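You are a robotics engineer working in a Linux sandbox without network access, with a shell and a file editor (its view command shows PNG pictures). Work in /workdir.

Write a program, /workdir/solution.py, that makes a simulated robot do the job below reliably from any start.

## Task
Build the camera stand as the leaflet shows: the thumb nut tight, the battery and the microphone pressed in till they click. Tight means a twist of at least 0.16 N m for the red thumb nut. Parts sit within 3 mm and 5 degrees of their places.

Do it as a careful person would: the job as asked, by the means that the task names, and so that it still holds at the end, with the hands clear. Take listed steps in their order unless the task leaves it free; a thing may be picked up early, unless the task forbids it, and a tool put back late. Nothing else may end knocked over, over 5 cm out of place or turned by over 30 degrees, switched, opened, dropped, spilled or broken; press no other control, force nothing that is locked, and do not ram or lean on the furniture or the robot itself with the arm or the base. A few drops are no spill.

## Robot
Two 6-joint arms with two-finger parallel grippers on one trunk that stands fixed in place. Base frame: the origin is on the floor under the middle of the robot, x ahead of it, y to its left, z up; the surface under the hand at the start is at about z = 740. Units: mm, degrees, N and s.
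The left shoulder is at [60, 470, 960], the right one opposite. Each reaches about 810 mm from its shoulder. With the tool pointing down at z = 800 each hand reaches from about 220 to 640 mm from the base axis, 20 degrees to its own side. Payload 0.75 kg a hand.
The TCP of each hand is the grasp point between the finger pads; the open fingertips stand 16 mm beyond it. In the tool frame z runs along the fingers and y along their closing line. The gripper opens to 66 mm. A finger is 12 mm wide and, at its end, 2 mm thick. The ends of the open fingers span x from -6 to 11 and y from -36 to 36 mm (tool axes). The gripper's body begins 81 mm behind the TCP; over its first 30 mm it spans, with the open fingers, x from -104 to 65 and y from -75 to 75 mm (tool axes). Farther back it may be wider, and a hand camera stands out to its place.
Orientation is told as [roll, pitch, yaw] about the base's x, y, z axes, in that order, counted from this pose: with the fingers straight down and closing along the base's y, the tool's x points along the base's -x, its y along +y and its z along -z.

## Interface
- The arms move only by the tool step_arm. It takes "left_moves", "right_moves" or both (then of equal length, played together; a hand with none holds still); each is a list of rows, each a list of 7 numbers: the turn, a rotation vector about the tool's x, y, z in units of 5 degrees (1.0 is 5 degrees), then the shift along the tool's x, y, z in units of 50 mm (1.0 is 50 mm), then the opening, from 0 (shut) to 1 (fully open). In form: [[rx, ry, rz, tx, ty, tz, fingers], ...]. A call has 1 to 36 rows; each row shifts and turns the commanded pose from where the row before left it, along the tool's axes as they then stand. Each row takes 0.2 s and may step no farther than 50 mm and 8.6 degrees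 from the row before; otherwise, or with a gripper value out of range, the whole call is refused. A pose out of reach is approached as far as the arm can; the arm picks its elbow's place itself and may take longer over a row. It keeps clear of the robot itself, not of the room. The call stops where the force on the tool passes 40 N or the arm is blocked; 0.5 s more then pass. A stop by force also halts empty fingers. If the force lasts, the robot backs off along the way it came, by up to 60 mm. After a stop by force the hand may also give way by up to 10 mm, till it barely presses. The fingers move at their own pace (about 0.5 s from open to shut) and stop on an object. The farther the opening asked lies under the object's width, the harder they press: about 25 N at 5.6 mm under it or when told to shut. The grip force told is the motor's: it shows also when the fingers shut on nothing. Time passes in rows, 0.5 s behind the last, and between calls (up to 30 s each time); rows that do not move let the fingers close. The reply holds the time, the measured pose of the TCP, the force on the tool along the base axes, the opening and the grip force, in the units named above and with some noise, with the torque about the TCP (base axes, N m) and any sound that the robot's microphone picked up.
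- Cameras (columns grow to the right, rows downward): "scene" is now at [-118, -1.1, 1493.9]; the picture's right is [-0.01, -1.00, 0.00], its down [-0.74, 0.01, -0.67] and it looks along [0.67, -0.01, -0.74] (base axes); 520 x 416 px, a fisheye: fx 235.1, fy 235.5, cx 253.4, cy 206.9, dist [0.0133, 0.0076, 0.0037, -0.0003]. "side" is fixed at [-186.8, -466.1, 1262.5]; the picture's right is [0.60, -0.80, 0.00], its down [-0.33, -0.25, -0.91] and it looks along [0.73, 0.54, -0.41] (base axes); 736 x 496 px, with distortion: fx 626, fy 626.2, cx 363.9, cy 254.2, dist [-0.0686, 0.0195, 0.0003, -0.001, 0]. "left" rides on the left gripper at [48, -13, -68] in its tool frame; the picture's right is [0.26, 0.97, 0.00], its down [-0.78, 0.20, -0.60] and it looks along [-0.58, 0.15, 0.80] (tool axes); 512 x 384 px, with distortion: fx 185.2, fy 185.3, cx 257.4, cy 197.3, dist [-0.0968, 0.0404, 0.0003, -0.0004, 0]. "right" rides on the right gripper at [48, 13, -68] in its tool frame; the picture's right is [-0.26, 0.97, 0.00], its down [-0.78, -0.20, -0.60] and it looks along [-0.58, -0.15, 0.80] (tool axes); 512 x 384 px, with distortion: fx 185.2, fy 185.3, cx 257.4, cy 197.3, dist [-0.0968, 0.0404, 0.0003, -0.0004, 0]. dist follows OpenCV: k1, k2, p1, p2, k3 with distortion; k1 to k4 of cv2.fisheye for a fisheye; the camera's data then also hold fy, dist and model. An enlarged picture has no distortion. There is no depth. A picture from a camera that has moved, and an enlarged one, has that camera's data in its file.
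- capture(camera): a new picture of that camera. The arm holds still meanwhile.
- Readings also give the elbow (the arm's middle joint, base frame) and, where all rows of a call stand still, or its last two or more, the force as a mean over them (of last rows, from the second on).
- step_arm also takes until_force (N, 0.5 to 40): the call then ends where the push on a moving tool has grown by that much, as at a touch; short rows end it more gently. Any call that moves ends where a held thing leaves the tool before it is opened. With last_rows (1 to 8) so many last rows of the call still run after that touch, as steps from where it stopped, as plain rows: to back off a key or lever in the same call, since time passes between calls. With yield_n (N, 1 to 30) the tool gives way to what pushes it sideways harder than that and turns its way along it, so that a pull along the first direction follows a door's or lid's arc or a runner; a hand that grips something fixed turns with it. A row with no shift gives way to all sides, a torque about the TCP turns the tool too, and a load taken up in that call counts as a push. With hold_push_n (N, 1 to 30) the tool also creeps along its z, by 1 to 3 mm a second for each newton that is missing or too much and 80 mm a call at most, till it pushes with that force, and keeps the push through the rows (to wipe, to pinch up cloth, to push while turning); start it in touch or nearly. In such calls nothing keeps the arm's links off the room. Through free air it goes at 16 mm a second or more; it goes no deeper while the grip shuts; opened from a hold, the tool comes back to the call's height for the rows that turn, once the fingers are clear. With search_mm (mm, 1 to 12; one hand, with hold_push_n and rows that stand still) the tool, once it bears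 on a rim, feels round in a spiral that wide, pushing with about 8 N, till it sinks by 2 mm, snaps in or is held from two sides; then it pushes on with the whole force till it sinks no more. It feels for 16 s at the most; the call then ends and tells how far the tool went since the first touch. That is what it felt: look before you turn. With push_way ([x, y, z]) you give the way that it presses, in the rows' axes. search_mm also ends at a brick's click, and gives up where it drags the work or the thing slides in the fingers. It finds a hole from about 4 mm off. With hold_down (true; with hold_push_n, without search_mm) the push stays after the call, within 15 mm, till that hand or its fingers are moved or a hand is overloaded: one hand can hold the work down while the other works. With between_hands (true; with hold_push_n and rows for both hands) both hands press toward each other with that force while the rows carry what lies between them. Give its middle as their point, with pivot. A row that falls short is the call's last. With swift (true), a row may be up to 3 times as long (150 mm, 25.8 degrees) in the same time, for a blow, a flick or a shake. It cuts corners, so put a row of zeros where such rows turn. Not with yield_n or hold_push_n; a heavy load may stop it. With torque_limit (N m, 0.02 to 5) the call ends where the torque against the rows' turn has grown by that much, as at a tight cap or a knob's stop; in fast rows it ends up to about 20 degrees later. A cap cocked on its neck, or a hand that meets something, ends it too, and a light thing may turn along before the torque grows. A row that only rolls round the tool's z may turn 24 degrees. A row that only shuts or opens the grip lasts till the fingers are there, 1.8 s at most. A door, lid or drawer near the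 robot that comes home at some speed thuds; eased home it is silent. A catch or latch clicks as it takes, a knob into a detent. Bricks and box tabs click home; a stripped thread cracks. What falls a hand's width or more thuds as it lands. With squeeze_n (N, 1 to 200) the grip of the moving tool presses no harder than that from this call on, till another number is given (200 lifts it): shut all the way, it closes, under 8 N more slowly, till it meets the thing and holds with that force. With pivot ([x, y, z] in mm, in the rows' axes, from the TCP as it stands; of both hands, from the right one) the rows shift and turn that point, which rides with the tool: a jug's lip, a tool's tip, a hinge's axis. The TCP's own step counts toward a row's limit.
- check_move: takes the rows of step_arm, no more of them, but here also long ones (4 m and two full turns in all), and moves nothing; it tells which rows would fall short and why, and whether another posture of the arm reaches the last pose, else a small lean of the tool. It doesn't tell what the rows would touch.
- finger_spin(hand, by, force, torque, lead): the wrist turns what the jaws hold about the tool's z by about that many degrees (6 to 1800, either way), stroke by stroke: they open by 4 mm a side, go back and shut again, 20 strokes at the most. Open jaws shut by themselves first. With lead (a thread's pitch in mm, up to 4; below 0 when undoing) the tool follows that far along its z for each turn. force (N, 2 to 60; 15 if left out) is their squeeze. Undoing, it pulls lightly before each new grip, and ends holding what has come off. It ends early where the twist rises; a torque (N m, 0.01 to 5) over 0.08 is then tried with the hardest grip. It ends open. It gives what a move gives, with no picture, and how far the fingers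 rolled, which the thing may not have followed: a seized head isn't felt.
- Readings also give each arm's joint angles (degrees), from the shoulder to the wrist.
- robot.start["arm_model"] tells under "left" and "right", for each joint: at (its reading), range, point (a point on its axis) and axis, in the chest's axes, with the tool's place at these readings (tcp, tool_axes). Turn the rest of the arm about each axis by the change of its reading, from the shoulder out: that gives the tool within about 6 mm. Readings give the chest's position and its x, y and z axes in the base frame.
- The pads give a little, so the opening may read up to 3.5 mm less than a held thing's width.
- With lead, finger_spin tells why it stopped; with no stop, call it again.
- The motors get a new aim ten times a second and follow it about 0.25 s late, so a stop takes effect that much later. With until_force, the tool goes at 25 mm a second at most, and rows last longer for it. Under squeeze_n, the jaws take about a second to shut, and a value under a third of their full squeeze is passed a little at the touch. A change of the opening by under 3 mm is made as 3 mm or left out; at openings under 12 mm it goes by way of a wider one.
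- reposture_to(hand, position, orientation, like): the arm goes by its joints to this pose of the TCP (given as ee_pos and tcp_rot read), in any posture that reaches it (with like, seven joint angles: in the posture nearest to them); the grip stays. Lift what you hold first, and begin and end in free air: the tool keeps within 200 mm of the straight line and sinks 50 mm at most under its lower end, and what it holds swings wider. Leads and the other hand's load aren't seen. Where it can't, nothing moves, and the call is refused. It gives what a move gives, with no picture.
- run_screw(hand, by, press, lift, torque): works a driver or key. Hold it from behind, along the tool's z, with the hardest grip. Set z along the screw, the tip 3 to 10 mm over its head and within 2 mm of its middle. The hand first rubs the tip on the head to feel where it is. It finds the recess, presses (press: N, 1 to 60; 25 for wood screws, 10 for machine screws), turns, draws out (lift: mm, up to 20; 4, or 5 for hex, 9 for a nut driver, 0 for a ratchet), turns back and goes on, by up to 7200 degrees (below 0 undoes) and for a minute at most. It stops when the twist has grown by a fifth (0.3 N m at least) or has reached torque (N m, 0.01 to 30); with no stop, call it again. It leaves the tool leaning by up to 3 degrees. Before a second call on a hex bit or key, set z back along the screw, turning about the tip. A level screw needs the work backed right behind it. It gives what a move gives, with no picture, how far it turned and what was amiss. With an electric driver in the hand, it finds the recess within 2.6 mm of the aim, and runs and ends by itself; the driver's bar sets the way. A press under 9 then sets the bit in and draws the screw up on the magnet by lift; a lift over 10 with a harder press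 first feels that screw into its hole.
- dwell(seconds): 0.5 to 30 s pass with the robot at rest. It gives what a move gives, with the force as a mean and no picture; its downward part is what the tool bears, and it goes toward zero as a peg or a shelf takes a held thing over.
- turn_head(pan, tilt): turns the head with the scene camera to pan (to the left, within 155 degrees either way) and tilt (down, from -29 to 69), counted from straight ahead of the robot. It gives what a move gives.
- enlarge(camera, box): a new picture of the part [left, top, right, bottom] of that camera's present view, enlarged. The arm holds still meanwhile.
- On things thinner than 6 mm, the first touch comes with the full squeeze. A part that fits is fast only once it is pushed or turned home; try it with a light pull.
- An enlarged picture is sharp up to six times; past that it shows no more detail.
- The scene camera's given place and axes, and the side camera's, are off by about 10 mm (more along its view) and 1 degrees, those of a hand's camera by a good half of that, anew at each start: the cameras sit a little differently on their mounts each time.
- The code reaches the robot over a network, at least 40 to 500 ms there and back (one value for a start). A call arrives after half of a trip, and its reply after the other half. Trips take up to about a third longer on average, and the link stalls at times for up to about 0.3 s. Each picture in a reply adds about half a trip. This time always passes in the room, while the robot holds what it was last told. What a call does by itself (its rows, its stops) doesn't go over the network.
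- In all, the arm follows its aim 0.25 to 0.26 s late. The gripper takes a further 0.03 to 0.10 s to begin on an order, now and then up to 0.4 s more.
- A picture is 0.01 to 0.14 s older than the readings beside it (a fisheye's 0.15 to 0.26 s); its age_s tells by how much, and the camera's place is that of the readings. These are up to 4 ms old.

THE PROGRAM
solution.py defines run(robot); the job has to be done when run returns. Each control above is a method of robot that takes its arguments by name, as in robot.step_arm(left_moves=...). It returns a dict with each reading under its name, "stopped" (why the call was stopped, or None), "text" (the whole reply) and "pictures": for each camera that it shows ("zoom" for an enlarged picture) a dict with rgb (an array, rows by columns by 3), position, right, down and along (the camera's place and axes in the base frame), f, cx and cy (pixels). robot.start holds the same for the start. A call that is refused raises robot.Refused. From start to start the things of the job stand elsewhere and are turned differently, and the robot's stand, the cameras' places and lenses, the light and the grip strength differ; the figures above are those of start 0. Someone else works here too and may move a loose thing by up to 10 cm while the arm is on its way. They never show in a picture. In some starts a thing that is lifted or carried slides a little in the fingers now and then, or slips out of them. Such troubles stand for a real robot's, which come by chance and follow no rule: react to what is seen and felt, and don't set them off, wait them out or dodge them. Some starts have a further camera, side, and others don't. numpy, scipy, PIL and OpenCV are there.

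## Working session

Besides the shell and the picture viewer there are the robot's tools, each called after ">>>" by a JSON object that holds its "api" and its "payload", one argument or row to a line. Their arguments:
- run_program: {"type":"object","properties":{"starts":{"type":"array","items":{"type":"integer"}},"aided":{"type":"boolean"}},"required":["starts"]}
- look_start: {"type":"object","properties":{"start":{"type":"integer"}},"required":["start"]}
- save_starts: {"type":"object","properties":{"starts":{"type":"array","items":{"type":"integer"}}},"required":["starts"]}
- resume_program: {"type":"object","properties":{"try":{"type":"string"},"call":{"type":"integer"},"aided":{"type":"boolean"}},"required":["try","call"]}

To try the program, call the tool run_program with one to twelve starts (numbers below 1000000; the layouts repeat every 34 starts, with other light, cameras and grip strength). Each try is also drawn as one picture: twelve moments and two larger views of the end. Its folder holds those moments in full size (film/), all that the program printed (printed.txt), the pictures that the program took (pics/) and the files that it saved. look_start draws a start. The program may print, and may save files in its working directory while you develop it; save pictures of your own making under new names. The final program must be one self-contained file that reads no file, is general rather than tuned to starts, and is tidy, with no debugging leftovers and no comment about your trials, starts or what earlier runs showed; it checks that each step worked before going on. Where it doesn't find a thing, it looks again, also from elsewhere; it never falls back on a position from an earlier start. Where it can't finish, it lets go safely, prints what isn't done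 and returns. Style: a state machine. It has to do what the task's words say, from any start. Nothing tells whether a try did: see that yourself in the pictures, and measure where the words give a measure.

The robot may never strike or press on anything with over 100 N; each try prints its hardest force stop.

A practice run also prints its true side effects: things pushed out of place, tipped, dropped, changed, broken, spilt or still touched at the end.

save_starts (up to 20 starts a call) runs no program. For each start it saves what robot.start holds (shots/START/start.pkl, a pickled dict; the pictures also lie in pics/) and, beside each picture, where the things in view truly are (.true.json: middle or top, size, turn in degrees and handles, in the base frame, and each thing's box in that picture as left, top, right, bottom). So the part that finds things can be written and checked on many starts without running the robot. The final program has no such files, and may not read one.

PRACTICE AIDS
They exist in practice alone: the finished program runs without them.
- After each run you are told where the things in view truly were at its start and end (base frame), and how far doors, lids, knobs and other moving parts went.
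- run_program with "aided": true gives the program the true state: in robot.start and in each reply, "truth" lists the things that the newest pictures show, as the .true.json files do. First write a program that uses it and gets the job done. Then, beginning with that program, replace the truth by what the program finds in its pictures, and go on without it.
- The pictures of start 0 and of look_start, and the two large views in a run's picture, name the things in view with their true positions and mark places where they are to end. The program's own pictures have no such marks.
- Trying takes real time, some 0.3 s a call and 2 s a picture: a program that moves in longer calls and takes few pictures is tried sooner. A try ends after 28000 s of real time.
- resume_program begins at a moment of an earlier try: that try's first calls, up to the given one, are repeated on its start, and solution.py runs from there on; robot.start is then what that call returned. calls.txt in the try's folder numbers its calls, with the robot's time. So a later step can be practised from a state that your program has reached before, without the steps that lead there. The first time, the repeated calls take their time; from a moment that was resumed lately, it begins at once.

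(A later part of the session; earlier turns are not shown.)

```bash
cd /workdir && cat src/00_head.py src/60_arm.py
```

```text
"""Builds the camera stand of the leaflet with two arms.

The parts are known as simple meshes. They are found and followed by fitting those meshes to the
pictures; the fixed board is the reference that calibrates the cameras and the soft arms. A state
machine takes each part through look, pick, (re-lay), fit and check, in the leaflet's order.
Units: mm, degrees, N. Poses are 4 x 4 matrices.
"""
import copy
import functools
import itertools

import cv2
import numpy as np
from scipy.spatial.transform import Rotation

# ---------------------------------------------------------------- the arms
# Joints: waist, shoulder, elbow, forearm roll, wrist pitch, wrist roll.

UPPER_ARM, FOREARM, HAND = 305.85, 300.0, 199.72
TOOL_AXES = np.array([[0, 0, 1.0], [0, 1, 0], [-1, 0, 0]])
# The range that moves are planned in, and the one that the motors accept.
JOINT_RANGE = np.array([[-60, -90, 30, -150, 14, -165], [130, 68, 160, 150, 118, 165]], float)
JOINT_LIMITS = np.array([[-170, -98, 15, -168, -100, -168], [170, 70, 175, 168, 124, 168]], float)
STIFFNESS = np.array([43, 265, 227, 20, 37, 10.4])
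# How far a joint trails its aim: by friction, by friction per metre of lever, and by sag per metre of lever.
DRAG = np.array([0.11, 0.02, 0.02, 0.06, 0.1, 0.07])
LOAD_DRAG = np.array([0, 1.5, 0.85, 0, 0, 0])
SAG = np.array([0, 2.6, 1.6, 7.2, 0.8, 0])
# How exactly a joint makes a small step, and the errors of a pose that weigh alike.
STEP_SCATTER = np.array([0.09, 0.2, 0.12])
TOLERANCE = np.array([0.4, 0.4, 1.0, 0.55, 0.55, 0.55])
# The motors ignore turns of the tool below about half a degree, so every other row rolls by this much.
FLICK = np.array([0, 0, 0, 0, 0, 0.8])
FULL_OPENING = 66.0
PINCH = np.array([3.5, 0.0, 8.0])


class Setback(Exception):
    """A step did not work out; the job goes on from a fresh look at the table."""


class Linkage:
    """The nominal geometry of one arm, in the base frame."""

    def __init__(self, side):
        self.signs = np.array([side, 1, 1, side, 1, side])
        self.shoulder = np.array([60.0, -470.0 * side, 960.0])

    def links(self, q):
        """Elbow, wrist and tool pose."""
        q = np.asarray(q, float) * self.signs
        waist = rot_z(q[..., 0])
        elbow = self.shoulder + UPPER_ARM * (waist @ rot_y(q[..., 1] - 78.77))[..., 0]
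        forearm = waist @ rot_y(q[..., 1] + q[..., 2] - 90)
        wrist = elbow + FOREARM * forearm[..., 0]
        R = forearm @ rot_x(q[..., 3]) @ rot_y(q[..., 4]) @ rot_x(q[..., 5]) @ TOOL_AXES
        return elbow, wrist, frame(R, wrist + HAND * R[..., 2])

    def forward(self, q):
        return self.links(q)[2]

    def inverse(self, T):
        """Joints for a tool pose, elbow up; the arm is nearly straight where the pose is too far off."""
        x, y, z = np.moveaxis(T[..., :3, 3] - HAND * T[..., :3, 2] - self.shoulder, -1, 0)
        out = np.hypot(x, y)
        bend = np.arccos(np.clip((out ** 2 + z ** 2 - UPPER_ARM ** 2 - FOREARM ** 2) / (2 * UPPER_ARM * FOREARM),
                                 -1, 0.997))
        rise = np.arctan2(z, out) + np.arctan2(FOREARM * np.sin(bend), UPPER_ARM + FOREARM * np.cos(bend))
        waist, bend, rise = np.degrees([np.arctan2(y, x), bend, rise])
        M = np.swapaxes(rot_z(waist) @ rot_y(bend - rise), -1, -2) @ T[..., :3, :3] @ TOOL_AXES.T
        wrist = np.degrees([np.arctan2(M[..., 1, 0], -M[..., 2, 0]), np.arccos(np.clip(M[..., 0, 0], -1, 1)),
                            np.arctan2(M[..., 0, 1], M[..., 0, 2])])
        return np.stack([waist, 78.77 - rise, bend + 11.23, *wrist], -1) * self.signs

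    def rates(self, q, point):
        """Metres that a point of the tool moves, along x, y and z, per radian of each joint."""
        T = self.forward(np.asarray(q)[..., None, :] + 0.01 * np.r_[np.zeros((1, 6)), np.eye(6)])
        places = T[..., :3, :3] @ np.asarray(point, float) + T[..., :3, 3]
        return (places[..., 1:, :] - places[..., :1, :]) / np.radians(10)

    def levers(self, q):
        """The levers with which the hand's weight acts on the joints."""
        return self.rates(q, (0, 0, -130))[..., 2]


class Calibration:
    """A Kalman estimate of where the tool truly is in the world, given the joint readings.

    Its errors: joint offsets, joint sag, a twist of the arm's foot, and a rest that holds only nearby.
    """
    NEARBY = np.array([1.5, 1.5, 1.5, 0.5, 0.5, 0.5])

    def __init__(self, linkage):
        self.linkage, self.base = linkage, np.eye(4)
        self.errors = np.zeros(24)
        self.doubt = np.diag(np.r_[1, 1, 1.2, 2.5, 2, 1.5, 0, 1, 1, 4, 4, 0, 9, 9, 9, 0.8, 0.8, 0.8, self.NEARBY] ** 2)

    def bias(self, q, errors):
        return errors[:6] + errors[6:12] * self.linkage.levers(q)

    def ends(self, errors):
        return self.base @ twist(errors[12:18], self.linkage.shoulder), twist(errors[18:], np.zeros(3))

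    def pose(self, q, errors=None):
        errors = self.errors if errors is None else errors
        foot, tip = self.ends(errors)
        return foot @ self.linkage.forward(q + self.bias(q, errors)) @ tip

    def joints(self, T, exact=True):
        foot, tip = self.ends(self.errors)
        true = self.linkage.inverse(inv(foot) @ T @ inv(tip))
        q = true - self.errors[:6]
        for _ in range(2 * exact):
            q = true - self.bias(q, self.errors)
        return q

    def forecast(self, q, centre):
        """How the tool's twist about centre depends on the errors, and its covariance."""
        T = self.pose(q)
        H = np.array([twist_between(T, self.pose(q, self.errors + 0.01 * e), centre) for e in np.eye(24)]).T * 100
        return H, H @ self.doubt @ H.T + spread(0.1, 0.03)

    def learn(self, H, before, x, after):
        """Takes in a fit that found the twist x and narrowed its covariance from before to after."""
        gain = self.doubt @ H.T @ np.linalg.inv(before)
        self.errors = self.errors + gain @ x
        self.doubt = self.doubt - gain @ (before - after) @ gain.T

    def moved(self, degrees):
        keep = np.r_[np.ones(18), np.full(6, np.exp(-degrees / 60))]
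        self.errors = self.errors * keep
        self.doubt = self.doubt * np.outer(keep, keep)
        self.doubt[18:, 18:] += np.diag(self.NEARBY ** 2 * (1 - keep[-1] ** 2) + self.NEARBY ** 2 * 0.01)


class Arm:
    """Moves one soft arm to poses in the world, leading its joints by their friction and sag."""

    def __init__(self, rig, name):
        self.rig, self.name, self.side = rig, name, -1 if name == "left" else 1
        self.linkage = Linkage(self.side)
        self.calibration = Calibration(self.linkage)
        self.q, self.trim = None, np.zeros(6)
        self.read(rig.robot.start)
        self.lose_aim()
        self.opening = FULL_OPENING
        self.camera = inv(self.told) @ camera_pose(rig.lens[name])
        self.mount_error = np.eye(4)
        self.parked = False

    def read(self, reply):
        R = Rotation.from_euler("xyz", reply[self.name + "_tcp_rot"], degrees=True).as_matrix()
        self.told = frame(R @ np.diag([-1.0, 1, -1]), reply[self.name + "_ee_pos"])
        self.width, self.force = reply[self.name + "_width"], np.array(reply[self.name + "_force"])
        self.torque = np.array(reply[self.name + "_torque"])
        before, self.q = self.q, self.linkage.inverse(self.told)
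        travel = 0.0 if before is None else np.abs(self.q - before).max()
        if travel > 0.5:
            self.calibration.moved(travel)
            self.trim *= np.exp(-travel / 150)

    @property
    def pose(self):
        return self.calibration.pose(self.q)

    @property
    def shoulder(self):
        return apply(self.calibration.base, self.linkage.shoulder)

    def joints(self, T):
        return self.calibration.joints(T)

    def jacobian(self, point):
        """The twist about a point of the tool per degree of each joint."""
        poses = self.calibration.pose(self.q + 0.01 * np.r_[np.zeros((1, 6)), np.eye(6)])
        return np.array([twist_between(poses[0], T, apply(poses[0], point)) for T in poses[1:]]).T * 100

    def drag(self, q):
        return DRAG + LOAD_DRAG * np.abs(self.linkage.levers(q))

    def at_ease(self, q):
        """The aim that holds the joints at q, with their friction idle."""
        return q + SAG * self.linkage.levers(q) + self.trim

    def strain(self, force, point, q=None):
        """How far the joints give when a point of the tool presses with this force."""
        return np.degrees(self.linkage.rates(self.q if q is None else q, point) @ force / STIFFNESS)

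    def command(self, aims, **options):
        """Sends the aim through these joint positions."""
        aims = np.clip(aims, *JOINT_LIMITS)
        self.rest, rows = aims[-1], []
        for T in self.linkage.forward(aims + np.outer(np.arange(len(aims))[::-1] % 2, -FLICK * self.side)):
            start = self.aim
            distance, angle = gap(start, T)
            count = int(max(distance / 48, angle / 8.3)) + 1
            for k in range(count):
                following = blend(start, T, (k + 1) / count)
                D, self.aim = inv(self.aim) @ following, following
                rows.append([float(a) for a in (*log_rot(D[:3, :3]) / 5, *D[:3, 3] / 50, self.opening / FULL_OPENING)])
        self.parked = False
        for k in range(0, len(rows), 36):
            reply = self.rig.call("step_arm", **{self.name + "_moves": rows[k:k + 36]}, **options)
            if reply["stopped"]:
                self.lose_aim()
                raise Setback(f"the {self.name} arm was stopped: {reply['stopped']}")

    def lose_aim(self):
        self.rest = self.at_ease(self.q)
        self.aim, self.aim_known = self.linkage.forward(self.rest), False

    def regain_aim(self):
        """Makes the commanded pose known again; needs free air."""
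        if not self.aim_known:
            angles = Rotation.from_matrix(self.aim[:3, :3] @ np.diag([-1.0, 1, -1])).as_euler("xyz", degrees=True)
            self.rig.call("reposture_to", hand=self.name, position=self.aim[:3, 3].tolist(),
                          orientation=angles.tolist(), like=np.insert(self.q, 2, 0).tolist())
            self.aim_known = True

    def follow(self, path, speed=25.0):
        """Moves along joint positions, gently at both ends, by at most about speed mm a row."""
        path = np.vstack([self.q, path])
        places = self.linkage.forward(path)[:, :3, 3]
        steps = np.maximum(np.linalg.norm(np.diff(places, axis=0), axis=1), 4 * np.abs(np.diff(path, axis=0)).max(1))
        along = np.r_[0, np.cumsum(steps + 1e-6)]
        t = np.linspace(0, 1, int(1.5 * along[-1] / speed) + 3)
        path = np.array([np.interp(along[-1] * t * t * (3 - 2 * t), along, joint) for joint in path.T]).T
        way, ways = np.zeros(6), []
        for change in np.diff(path, axis=0):
            way = np.clip(way + change / 0.05, -1, 1)
            ways.append(way)
        path, ways = np.r_[path[1:], path[[-1, -1, -1]]], np.r_[ways, [way, 0 * way, 0 * way]]
        self.command(self.at_ease(path) + ways * self.drag(path))

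    def line(self, goal, speed=12.0):
        """Moves the tool straight to a pose."""
        start = self.pose
        distance, angle = gap(start, goal)
        count = int(max(distance / 8, angle / 3)) + 1
        path = self.joints(np.array([blend(start, goal, (k + 1) / count) for k in range(count)]))
        if np.abs(np.diff(np.vstack([self.q, path]), axis=0)).max() > 45 or path[:, 1].max() > 70.5:
            raise Setback(f"the {self.name} arm cannot go straight on")
        self.follow(path, speed)

    def error(self, goal, point):
        return twist_between(self.pose, goal, apply(self.pose, point))

    def correction(self, error, point):
        """The joint step that best makes up for an error; it spares the coarse joints where it can."""
        J, wanted, steps = self.jacobian(point) / TOLERANCE[:, None], error / TOLERANCE, []
        for coarse in itertools.product((0, 1), repeat=3):
            step = np.linalg.lstsq(J * np.r_[coarse, 1, 1, 1], wanted, rcond=1e-3)[0] * np.r_[coarse, 1, 1, 1]
            steps.append((np.sum((wanted - J @ step) ** 2) + np.sum((J[:, :3] * STEP_SCATTER * coarse) ** 2), step))
        return min(steps, key=lambda entry: entry[0])[1]

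    def nudge(self, step):
        """Turns the joints by a small step: their aim overshoots by their friction and comes back."""
        rest = self.rest + step
        self.command([rest + np.clip(step / 0.05, -1, 1) * self.drag(self.q)] * 2 + [rest] * 2)

    def settle(self, goal, point=PINCH, slack=1.0):
        """Nudges the joints till a point of the tool, in free air, stands as it would at a nearby pose."""
        lag = np.zeros(3)
        for _ in range(8):
            error = self.error(goal, point)
            if np.all(np.abs(error) < slack * TOLERANCE * [1, 1, 1.5, 1.3, 1.3, 1.3]):
                break
            step = self.correction(error * min(0.8, 4 / np.linalg.norm(error[:3])), point)
            lag += (self.jacobian(point) @ step - error)[:3]
            self.nudge(step)
            lag += self.error(goal, point)[:3]
            if np.linalg.norm(lag) > 6:
                self.ease()
                return
        self.trim = np.clip(self.trim + self.rest - self.at_ease(self.q), -1, 1)

    def move(self, goal, point=PINCH, slack=1.0):
        """Takes a point of the tool to where it is at a pose; a light touch ends the move early."""
        if np.any(np.abs(self.error(goal, point)) > 3):
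            self.line(goal)
        if np.linalg.norm(self.error(goal, point)[:3]) > 8:
            raise Setback(f"something is in the way of the {self.name} hand")
        self.settle(goal, point, slack)

    def downward(self, point):
        """The joint step that lowers a point of the tool by a millimetre, and the lead that it takes."""
        step = np.linalg.lstsq(self.jacobian(point), [0, 0, -1, 0, 0, 0], rcond=1e-3)[0]
        return step, np.clip(step / 0.03, -1, 1) * self.drag(self.q)

    def steer(self, error, point):
        """The step of the wrist's joints that makes up for a sideways error."""
        weights = np.array([1, 1, 0, 0.5, 0.5, 1]) / TOLERANCE
        J = self.jacobian(point)[:, 3:] * weights[:, None]
        return np.r_[0, 0, 0, np.linalg.lstsq(J, error * weights, rcond=1e-3)[0]]

    def ease(self):
        self.command([self.at_ease(self.q)] * 2)

    def grip(self, opening, **options):
        self.opening = float(np.clip(opening, 0, FULL_OPENING))
        self.command([self.rest] * 4, **options)


class Rig:
    """The robot: passes the readings of each call on to the arms, and takes the pictures."""

    def __init__(self, robot):
        self.robot, self.lens, self.clicked = robot, robot.start["pictures"], False
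        self.arms = [Arm(self, "left"), Arm(self, "right")]
        self.base, self.scene = np.eye(4), None

    def call(self, control, **arguments):
        try:
            reply = getattr(self.robot, control)(**arguments)
        except self.robot.Refused as refusal:
            raise Setback(f"{control} was refused: {refusal}") from refusal
        for arm in self.arms:
            arm.read(reply)
        heard = [line for line in reply["text"].splitlines() if line.startswith("heard")]
        self.clicked |= any(word in line for line in heard for word in ("snap", "click"))
        return reply

    def face_table(self):
        self.call("turn_head", pan=0, tilt=45)
        self.scene = self.robot.capture(camera="scene")["pictures"]["scene"]

    def enlarged(self, camera, uv=None):
        """An undistorted picture of what lies at these pixels, or of all that the camera sees."""
        size = np.array(self.lens[camera]["rgb"].shape[1::-1])
        low, high = np.zeros(2), size
        if uv is not None:
            shape = size / size[0] if camera != "scene" else np.ones(2)
            half = shape * np.clip((np.ptp(uv, axis=0) / shape).max(), size[0] / 6, size[1]) / 2
            middle = np.clip((uv.min(0) + uv.max(0)) / 2, half, size - half)
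            low, high = middle - half, middle + half
        return self.robot.enlarge(camera=camera, box=[int(a) for a in (*low, *high)])["pictures"]["zoom"]

    def scene_view(self, points):
        """The head camera's view of these points of the world."""
        local = apply(inv(self.base @ camera_pose(self.scene)), points)
        off_axis = np.arctan2(np.linalg.norm(local[:, :2], axis=1), local[:, 2])
        uv = unit(local[:, :2]) * off_axis[:, None] * self.scene["f"] + [self.scene["cx"], self.scene["cy"]]
        picture = self.enlarged("scene", uv)
        return View(picture, self.base @ camera_pose(picture), ("scene",))

    def hand_view(self, arm, points=None):
        """A hand camera's view of these points of the tool's frame; its pose is in that frame, too."""
        uv = None
        if points is not None:
            lens = self.lens[arm.name]
            local = apply(inv(arm.mount_error @ arm.camera), points)
            uv = local[:, :2] / np.maximum(local[:, 2:], 20) * lens["f"] + [lens["cx"], lens["cy"]]
        picture = self.enlarged(arm.name, uv)
        return View(picture, arm.mount_error @ inv(arm.told) @ camera_pose(picture), ("hand",))
```

```bash
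cd /workdir && cat src/70_plan.py
```

```text
# ---------------------------------------------------------------- the gripper, and what is in its way

FINGERTIP = 16.0
# The rail, the motor, the bracket and the camera: x, y and z ranges in the tool's frame.
HOUSING = np.array([[-26, 30, -75, 75, -105, -78], [-34, 22, -22, 22, -160, -105], [-106, -34, -23, 23, -142, -100],
                    [28, 68, -26, 26, -92, -60]], float)
# Room that is kept round the fingertips, the fingers, the housing and the arm's links.
ROOM, SNUG = (2.0, 6.0, 13.0, 48.0), (1.0, 3.0, 6.0, 42.0)
PLAYS = 6.0, 9.0, 13.0, 20.0
# How far a way may lead in toward the shoulder, and up, near its ends.
DETOURS = np.array([(0, 50), (0, 110), (0, 200), (70, 40), (70, 130), (150, 80), (150, 200)], float)
# The front edge of the robot's platform, with some room: x and z in the base frame.
PLATFORM = 198.0, 846.0
CELL, CORNER, CELLS = 2.0, np.array([-320.0, -700.0]), np.array([380, 700])


def finger_section(z, width):
    """The corners of a finger's cross-section at height z of the tool's frame."""
    back = FINGERTIP - max(z, -45)
    x0, x1, y0, y1 = -1.4 - 0.36 * back, 8.5 + 0.31 * back, 0.07 * back, 1.6 + 0.38 * back
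    return rect((x1 - x0) / 2, (y1 - y0) / 2, z, (x0 + x1) / 2, (width + y0 + y1) / 2)


def fingers_mesh(width):
    mesh = Mesh()
    for side in (1, -1):
        mesh.loft(BLACK, *[(finger_section(z, width) * [1, side, 1])[::side] for z in (-80, -45, -15, FINGERTIP)])
    return mesh


def fingertips_mesh(width):
    """The exact outline of the fingers' ends, by which a hand camera finds its place on the tool."""
    mesh = Mesh()
    root = np.array([[16.1, 16.5, -20], [-15, 14, -20], [-13.5, 3.26, -20], [18.3, 2.1, -20]])
    for side in (1, -1):
        sections = root + [0, width / 2, 0], finger_section(FINGERTIP, width)
        mesh.loft(BLACK, *[(section * [1, side, 1])[::side] for section in sections])
    keep = mesh.ends[:, :, 2].max(1) > 0
    mesh.ends, mesh.sides, mesh.sharp = mesh.ends[keep], mesh.sides[keep], np.zeros(keep.sum(), bool)
    return mesh


def gripper_mesh(width):
    mesh = fingers_mesh(width).lathe(BLACK, (40, -260), (40, -160), n=8)
    for box in HOUSING:
        mesh.box(BLACK, *box)
    return mesh


@functools.lru_cache(None)
def gripper_points(width):
    """Points on the gripper, each with the number of the room that it needs."""
    points, rooms = [], []
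    for z in (16, 11, 6, 0, -7, -15, -25, -35, -45, -62):
        section = finger_section(z, width)
        section = np.r_[section, (section[[0, 2]] + section[[1, 3]]) / 2]
        points += [section, section * [1, -1, 1]]
        rooms += [0 if z > -30 else 1] * 12
    for box in HOUSING:
        ticks = [np.linspace(a, b, int((b - a) / 26) + 2) for a, b in box.reshape(3, 2)]
        grid = np.array(list(itertools.product(ticks[0], ticks[1], box[4:])))
        points.append(grid)
        rooms += [2] * len(grid)
    points.append(np.array([[0, 0, -165], [0, 0, -200.0]]))
    return np.concatenate(points), np.array(rooms + [3, 3])


def fouls(points, width):
    """Whether any of these points of the tool's frame is in the way of jaws that close to this width."""
    x, y, z = points.T
    back = FINGERTIP - z
    hit = (back > -2) & (x > -2.5 - 0.36 * back) & (x < 9.5 + 0.31 * back) \
        & (np.abs(y) > width / 2 + 2 + 0.07 * back) & (np.abs(y) < width / 2 + 14 + 0.38 * back)
    for box in HOUSING:
        hit |= np.all((points > box[::2] - 12) & (points < box[1::2] + 12), 1)
    return hit.any()


class Relief:
    """The heights of all that stands on the table, widened by each of the rooms."""

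    def __init__(self, things, room=ROOM):
        grid = CORNER + CELL * np.moveaxis(np.indices(CELLS), 0, -1)
        leaflet = np.clip((grid[..., 0] - 200) * 1.7, 0, 280) * (np.abs(grid[..., 1]) < 260)
        top = np.maximum(ground(grid), leaflet).astype(np.float32)
        for part, pose in things.items():
            points = apply(pose, np.r_[part.skin, part.corners])
            np.maximum.at(top, self.cells(points), points[:, 2])
        discs = [cv2.getStructuringElement(cv2.MORPH_ELLIPSE, (2 * int(r / CELL) + 1,) * 2) for r in room]
        self.tops = np.array([cv2.dilate(top, disc) + 0.7 * r for disc, r in zip(discs, room)], np.float32)
        self.top = cv2.dilate(top, np.ones((3, 3), np.uint8))

    @staticmethod
    def cells(points):
        ij = np.clip((points[..., :2] - CORNER) / CELL + 0.5, 0, CELLS - 1).astype(int)
        return ij[..., 0], ij[..., 1]

    def clearance(self, poses, points, rooms):
        """For each pose, by how much these points clear what is under them."""
        poses = poses.astype(np.float32)
        placed = points.astype(np.float32) @ np.swapaxes(poses[:, :3, :3], 1, 2) + poses[:, None, :3, 3]
        return (placed[..., 2] - self.tops[(rooms,) + self.cells(placed)]).min(1)

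    def play(self, tools, width):
        """For each pose of the tool, how much wider than width its jaws can come and go; 0 if it has no room."""
        plays = np.zeros(len(tools))
        live = np.flatnonzero(self.clearance(tools, *gripper_points(round(width))) > 0)
        for play in PLAYS:
            points = gripper_points(round(min(width + play, FULL_OPENING)))
            for back in (0, 15, 40):
                live = live[self.clearance(tools[live] @ shift(z=-back), *points) > 0]
            plays[live] = play
        return plays

    def arm_clearance(self, arm, q, width, load=None):
        """The clearance of an arm at these joint positions, with the points of what it holds."""
        elbow, wrist, _ = arm.linkage.links(q)
        poses = arm.calibration.pose(q)
        points, rooms = gripper_points(round(width))
        if load is not None:
            points, rooms = np.r_[points, load], np.r_[rooms, np.ones(len(load), int)]
        forearm = wrist[:, None] + np.linspace(0, 1, 7)[:, None] * (elbow - wrist)[:, None]
        forearm = apply(arm.calibration.base, forearm)
        in_base = inv(arm.calibration.base) @ poses
        ahead, above = (in_base[:, k, :3] @ points.T + in_base[:, k, 3:] - edge for k, edge in zip((0, 2), PLATFORM))
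        return np.min([self.clearance(poses, points, rooms),
                       (forearm[..., 2] - self.tops[(3,) + self.cells(forearm)] - 15).min(1),
                       np.maximum(ahead, above + np.clip(ahead, -60, 0)).min(1)], 0)

    def route(self, arm, goal, width, load=None):
        """A path of joint positions to the goal that keeps clear of everything."""
        def detours(q):
            T = arm.linkage.forward(q)
            inward = unit((arm.linkage.shoulder - T[:3, 3]) * [1, 1, 0])
            moved = frame(p=DETOURS @ np.array([inward, UP])) @ T
            return [q, *np.clip(arm.linkage.inverse(moved), JOINT_RANGE[0] - 5, JOINT_RANGE[1] + 2)]

        wanted = min(30, self.arm_clearance(arm, np.array([arm.q, goal]), width, load).min() - 2)
        best = (-np.inf, None, None)
        for vias in itertools.product(detours(arm.q), detours(goal)):
            corners = [arm.q, *vias, goal]
            path = np.concatenate([np.linspace(a, b, int(np.abs(b - a).max() / 1.5) + 2)[1:]
                                   for a, b in zip(corners, corners[1:])])
            from_ends = np.minimum(np.abs(path - arm.q).max(1), np.abs(path - goal).max(1))
            clearance = self.arm_clearance(arm, path, width, load)
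            short = np.minimum(wanted + 2.5 * from_ends, 40) - clearance
            score = -max(short.max(), 0) - 0.05 * len(path)
            if score > best[0]:
                best = (score, path, clearance.min())
        if best[2] < min(wanted, 0) - 3:
            raise Setback(f"no free way for the {arm.name} arm")
        return best[1]


# ---------------------------------------------------------------- choosing grasps

BACK_OFF = 65.0
SHALLOW = 4.5
REGRASP_COST = 4.0
STROKE_STEP, STROKE_OPENING = 5, 44


def discomfort(q):
    """Grows as the joints near their limits or a singular posture; infinite beyond them."""
    margin = np.minimum(q - JOINT_RANGE[0], JOINT_RANGE[1] - q) / [10, 12, 25, 60, 25, 25]
    return np.where(margin.min(-1) < 0, np.inf, np.sum(np.maximum(1 - margin, 0) ** 2, -1))


class Grasps:
    """Ways to hold a part: poses[k, i] is the tool's pose in the part's frame, for its twin i."""

    def __init__(self, poses, widths, costs):
        self.poses, self.widths, self.costs = np.array(poses), np.array(widths), np.array(costs)

    @classmethod
    def of(cls, part):
        poses, widths, costs = [], [], []
        skin = np.r_[part.skin, part.corners]
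        for (rank, (point, axis, width)), shy in itertools.product(enumerate(part.pinches), (0.0, SHALLOW)):
            for y, angle in itertools.product((axis, -axis), np.arange(0, 360, 5.0)):
                z = exp_rot(angle * y) @ (-UP if abs(y[2]) < 0.5 else np.eye(3)[0])
                G = frame(np.c_[np.cross(y, z), y, z], point) @ shift(*-PINCH - shy * UP)
                known = poses and np.abs(np.array(poses) - G).max((2, 3)).min() < 1e-3
                if not known and not fouls(apply(inv(G), skin), width):
                    poses.append(part.twins @ G)
                    widths.append(width)
                    costs.append(0.3 * rank + (width > 50) + 0.4 * shy)
        return cls(poses, widths, costs)

    def like(self, grasp):
        """Which of these grasps resemble that one."""
        return np.sum(self.poses[..., :3, :3] * grasp[:3, :3], (2, 3)).max(1) > 1 + 2 * np.cos(np.radians(20))

    def rate(self, arm, pose, relief, rise, play, steepest):
        """The cost of each grasp on the part at a pose, where the jaws should have this play; and its best twin."""
        tools = (pose @ self.poses).reshape(-1, 4, 4)
        kinds = np.repeat(np.arange(len(self.poses)), self.poses.shape[1])
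        tilt = np.degrees(np.arccos(np.clip(-tools[:, 2, 2], -1, 1)))
        cost = np.where(tilt < steepest, (tilt / 45) ** 2 + 0.3 * (tools[:, 2, 0] > 0.1), np.inf)
        for moved in (lambda T: T, lambda T: shift(z=rise) @ T, lambda T: T @ shift(z=-BACK_OFF)):
            live = np.flatnonzero(np.isfinite(cost))
            cost[live] += discomfort(arm.calibration.joints(moved(tools[live]), exact=False)) / 2
        for width in np.unique(self.widths):
            live = np.flatnonzero(np.isfinite(cost) & (self.widths[kinds] == width))
            plays = relief.play(tools[live], width)
            cost[live] += np.where(plays > 0, 1.2 * np.maximum(1 - plays / play, 0), np.inf)
            live = live[plays > 0]
            clear = np.minimum(*(relief.arm_clearance(arm, arm.joints(tools[live] @ shift(z=-back)), width)
                                 for back in (0, BACK_OFF)))
            cost[live] += np.where(clear < 0, np.inf, 0.5 * np.exp(-np.abs(clear) / 2))
        cost = cost.reshape(self.poses.shape[:2])
        return cost.min(1) + self.costs / 2, cost.argmin(1)


class Move:
    """One pick and place: the arm, its grasp and the jaws' width on the part, and where the part goes."""

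    def __init__(self, part, arm, grasp, width, target, final, room, cost=0.0):
        self.part, self.arm, self.grasp, self.width = part, arm, grasp, width
        self.target, self.final, self.room, self.cost = target, final, room, cost
        self.failures, self.looks, self.torques = 0, 0, []


def free_spots(part, arms, relief):
    """A few roomy places on the mat, within easy reach of one arm or of both."""
    def distance(taken):
        return CELL * cv2.distanceTransform(1 - taken.astype(np.uint8), cv2.DIST_L2, 5)[relief.cells(spots)]

    spots = np.array(list(itertools.product(np.arange(-120.0, 121, 10), np.arange(-360.0, 361, 10))))
    room, elbow_room = distance(relief.top != MAT), distance(relief.top > FOOT + 1)
    merit = np.minimum(elbow_room, 70) + np.minimum(room, part.sprawl + 15) - 1e4 * (room < 0.75 * part.sprawl + 6)
    far = np.array([np.linalg.norm(spots - arm.shoulder[:2], axis=1) for arm in arms])
    chosen = []
    for strain, count in ((np.abs(far[0] - 430), 2), (np.abs(far[1] - 430), 2), (far.max(0) - 560, 3)):
        score = merit - 0.4 * np.maximum(strain, 0)
        for _ in range(count):
            if score.max() > -5e3:
                chosen.append(spots[np.argmax(score)])
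                score[np.linalg.norm(spots - chosen[-1], axis=1) < 45] = -np.inf
    return chosen


def resting_places(part, spots):
    return [part.lying(up, yaw, *spot) for spot in spots for up in part.ups[:part.steady] for yaw in part.yaws(up, 30)]


def without(things, part):
    return {other: pose for other, pose in things.items() if other is not part}


class Planner:
    """Chooses the picks and places. It is given things: the poses of the parts, by part."""

    def __init__(self, parts, arms):
        self.parts, self.arms = parts, arms
        self.grasps = {part: Grasps.of(part) for part in parts}
        self.penalties = {part: np.zeros((2, len(self.grasps[part].poses))) for part in parts}

    def blame(self, move):
        """Makes a grasp that has failed, and those like it, dearer."""
        self.penalties[move.part][self.arms.index(move.arm)] += 0.7 * self.grasps[move.part].like(move.grasp)

    def rate(self, part, pose, relief, rise=40, play=20, steepest=60):
        """The costs and the best twins, by arm and grasp."""
        return np.array([self.grasps[part].rate(arm, pose, relief, rise, play, steepest) for arm in self.arms])

    def when_due(self, part, things):
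        """The other things as they will be at a part's turn."""
        return {**without(things, part), **{other: other.place() for other in self.parts[:self.parts.index(part)]}}

    def way(self, part, things, room=ROOM, aside=None):
        """The first move of a part's cheapest way to its seat, by way of the mat if need be.

        With aside, a list of spots, the part goes to one of them, to be taken from there at its turn."""
        relief = Relief(without(things, part), room)
        later = relief if aside is None else Relief(self.when_due(part, things), room)
        start, start_twins = self.rate(part, things[part], relief, part.rise, steepest=75).swapaxes(0, 1)
        start = start + self.penalties[part] + 3 * (room == SNUG)
        places, rated = [part.place()], [self.rate(part, part.place(), later, part.travel + 25, 9, 100)]
        if np.isfinite(start.min()) and (aside or (start + rated[0][:, 0]).min() > start.min() + REGRASP_COST):
            places += resting_places(part, aside or free_spots(part, self.arms, relief))
            rated += [self.rate(part, pose, later) for pose in places[1:]]
        costs = np.array(rated)[:, :, 0]
        to_go = np.r_[0, np.full(len(places) - 1, np.inf)]
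        for _ in range(3):
            to_go[1:] = (costs[1:] + (costs + to_go[:, None, None]).min(0)).min((1, 2)) + REGRASP_COST
        if aside is not None:
            to_go[0], rated = np.inf, rated[:1] + [self.rate(part, pose, relief) for pose in places[1:]]
        total = start + np.array(rated)[:, :, 0] + to_go[:, None, None]
        place, hand, kind = np.unravel_index(np.argmin(total), total.shape)
        grasps = self.grasps[part]
        grasp, there = grasps.poses[kind, [int(start_twins[hand, kind]), int(rated[place][hand, 1, kind])]]
        return Move(part, self.arms[hand], grasp, grasps.widths[kind], places[place] @ there @ inv(grasp),
                    bool(place == 0), room, total.min())

    def rescue(self, part, things):
        """The move that brings a part into the open, if the stand is going to shut it in."""
        for room in (ROOM, SNUG):
            now, later = (self.rate(part, things[part], Relief(others, room), part.rise, steepest=75)[:, 0].min()
                          for others in (without(things, part), self.when_due(part, things)))
            if later < min(now + REGRASP_COST / 2, np.inf) or self.penalties[part].max() > 2:
                break
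            move = self.way(part, things, room, aside=free_spots(part, self.arms, Relief(things)))
            if move.cost < later + REGRASP_COST + 3:
                return move
        return None

    def clearing(self, blocker, due, things):
        """The move that takes a part out of the way of the one that is due."""
        gain = self.way(due, without(things, blocker)).cost
        spots = [spot for spot in free_spots(blocker, self.arms, Relief(things)) if gain < 2 * REGRASP_COST
                 and self.way(due, {**things, blocker: blocker.lying(UP, 0, *spot)}).cost < gain + 1]
        move = self.way(blocker, things, aside=spots)
        move.cost += gain - 2
        return move

    def next_move(self, due, things):
        """The best move toward fitting the part that is due, or None."""
        waiting = [part for part in things if self.parts.index(part) > self.parts.index(due)]
        for part in waiting:
            if move := self.rescue(part, things):
                return move
        moves = [self.way(due, things)]
        if moves[0].cost > 2 * REGRASP_COST:
            moves.append(self.way(due, things, SNUG))
            moves += [self.clearing(part, due, things) for part in waiting
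                      if min(np.linalg.norm(part.middle() - spot) for spot in (due.middle(), due.place()[:3, 3])) < 200]
        move = min(moves, key=lambda move: move.cost)
        return move if np.isfinite(move.cost) else None

    def laying(self, move, grasp, things):
        """The easiest way to put a held part down on the mat."""
        part, arm, relief = move.part, move.arm, Relief(things, move.room)
        grasps = Grasps([part.twins @ grasp], [move.width], [0])
        places = resting_places(part, free_spots(part, [arm, arm], relief))
        rated = [grasps.rate(arm, place, relief, 40, 20, 85) for place in places]
        if not any(np.isfinite(cost[0]) for cost, _ in rated):
            raise Setback(f"there is no room to put the {part.name} down")
        best = np.argmin([cost[0] for cost, _ in rated])
        return Move(part, arm, grasp, move.width, places[best] @ part.twins[rated[best][1][0]], False, move.room)

    def strokes(self, nut, things):
        """The arm and the grasp that turn the nut farthest in one stroke."""
        relief, grasps, options = Relief(without(things, nut)), self.grasps[nut], []
        for (hand, arm), (kind, grasp) in itertools.product(enumerate(self.arms), enumerate(grasps.poses[:, 0])):
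            tilt = angle_between(grasp[:3, 2], -UP)
            if tilt < 65 and not grasps.costs[kind]:
                span, begin = longest_stroke(arm, nut.pose, grasp, relief)
                cost = (tilt / 90) ** 2 + 0.3 * self.penalties[nut][hand, kind] - np.log(span + 1)
                options += [Move(nut, arm, grasp, grasps.widths[kind], begin, True, ROOM, cost)] * int(span >= 20)
        if not options:
            raise Setback(f"no hand can turn the {nut.name}")
        return min(options, key=lambda move: move.cost)


def lookout(arm, spot, turn, relief):
    """Joint positions from which a hand's camera looks at a spot from the board's middle, or from so far aside."""
    heading = np.degrees(np.arctan2(spot[1], spot[0] + 60)) + turn
    poses = np.array([frame(rot_z(heading + aside) @ rot_y(180 - slant), spot) @ shift(z=-distance) @ frame(rot_z(roll))
                      @ frame(rot_x(-12)) @ inv(arm.camera) for aside, slant, distance, roll in itertools.product(
                          (0, -20, 20), (55, 45, 30), (230, 280), np.arange(0, 360, 20))])
    q = arm.joints(poses)
    cost = discomfort(q) + np.arange(len(q)) // 18 * 0.15 + 2 * (1 + poses[:, 2, 2])
    cost[relief.arm_clearance(arm, q, FULL_OPENING) < 25] = np.inf
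    return q[np.argmin(cost)] if np.isfinite(cost.min()) else None


def can_turn(arm, tools, relief):
    """Which of a row of tool poses round the nut the arm can pass through, with its jaws open."""
    q = arm.calibration.joints(tools, exact=False)
    free = (relief.clearance(tools, *gripper_points(STROKE_OPENING + 2)) > 0) & (discomfort(q) < 1.2) & (q[:, 2] > 36)
    free[1:] &= np.abs(np.diff(q, axis=0)).max(1) < 3 * STROKE_STEP
    return free


def longest_stroke(arm, nut, grasp, relief):
    """How far, at the most, this grasp can turn the nut clockwise; and the nut's pose where that stroke begins."""
    poses = nut @ frame(rot_z(np.arange(720, 0, -STROKE_STEP)))
    edges = np.flatnonzero(np.diff(np.r_[0, can_turn(arm, poses @ grasp, relief), 0])).reshape(-1, 2)
    if not len(edges):
        return 0.0, nut
    first, last = edges[np.argmax(edges[:, 1] - edges[:, 0])]
    return STROKE_STEP * (last - first - 1), poses[first]
```

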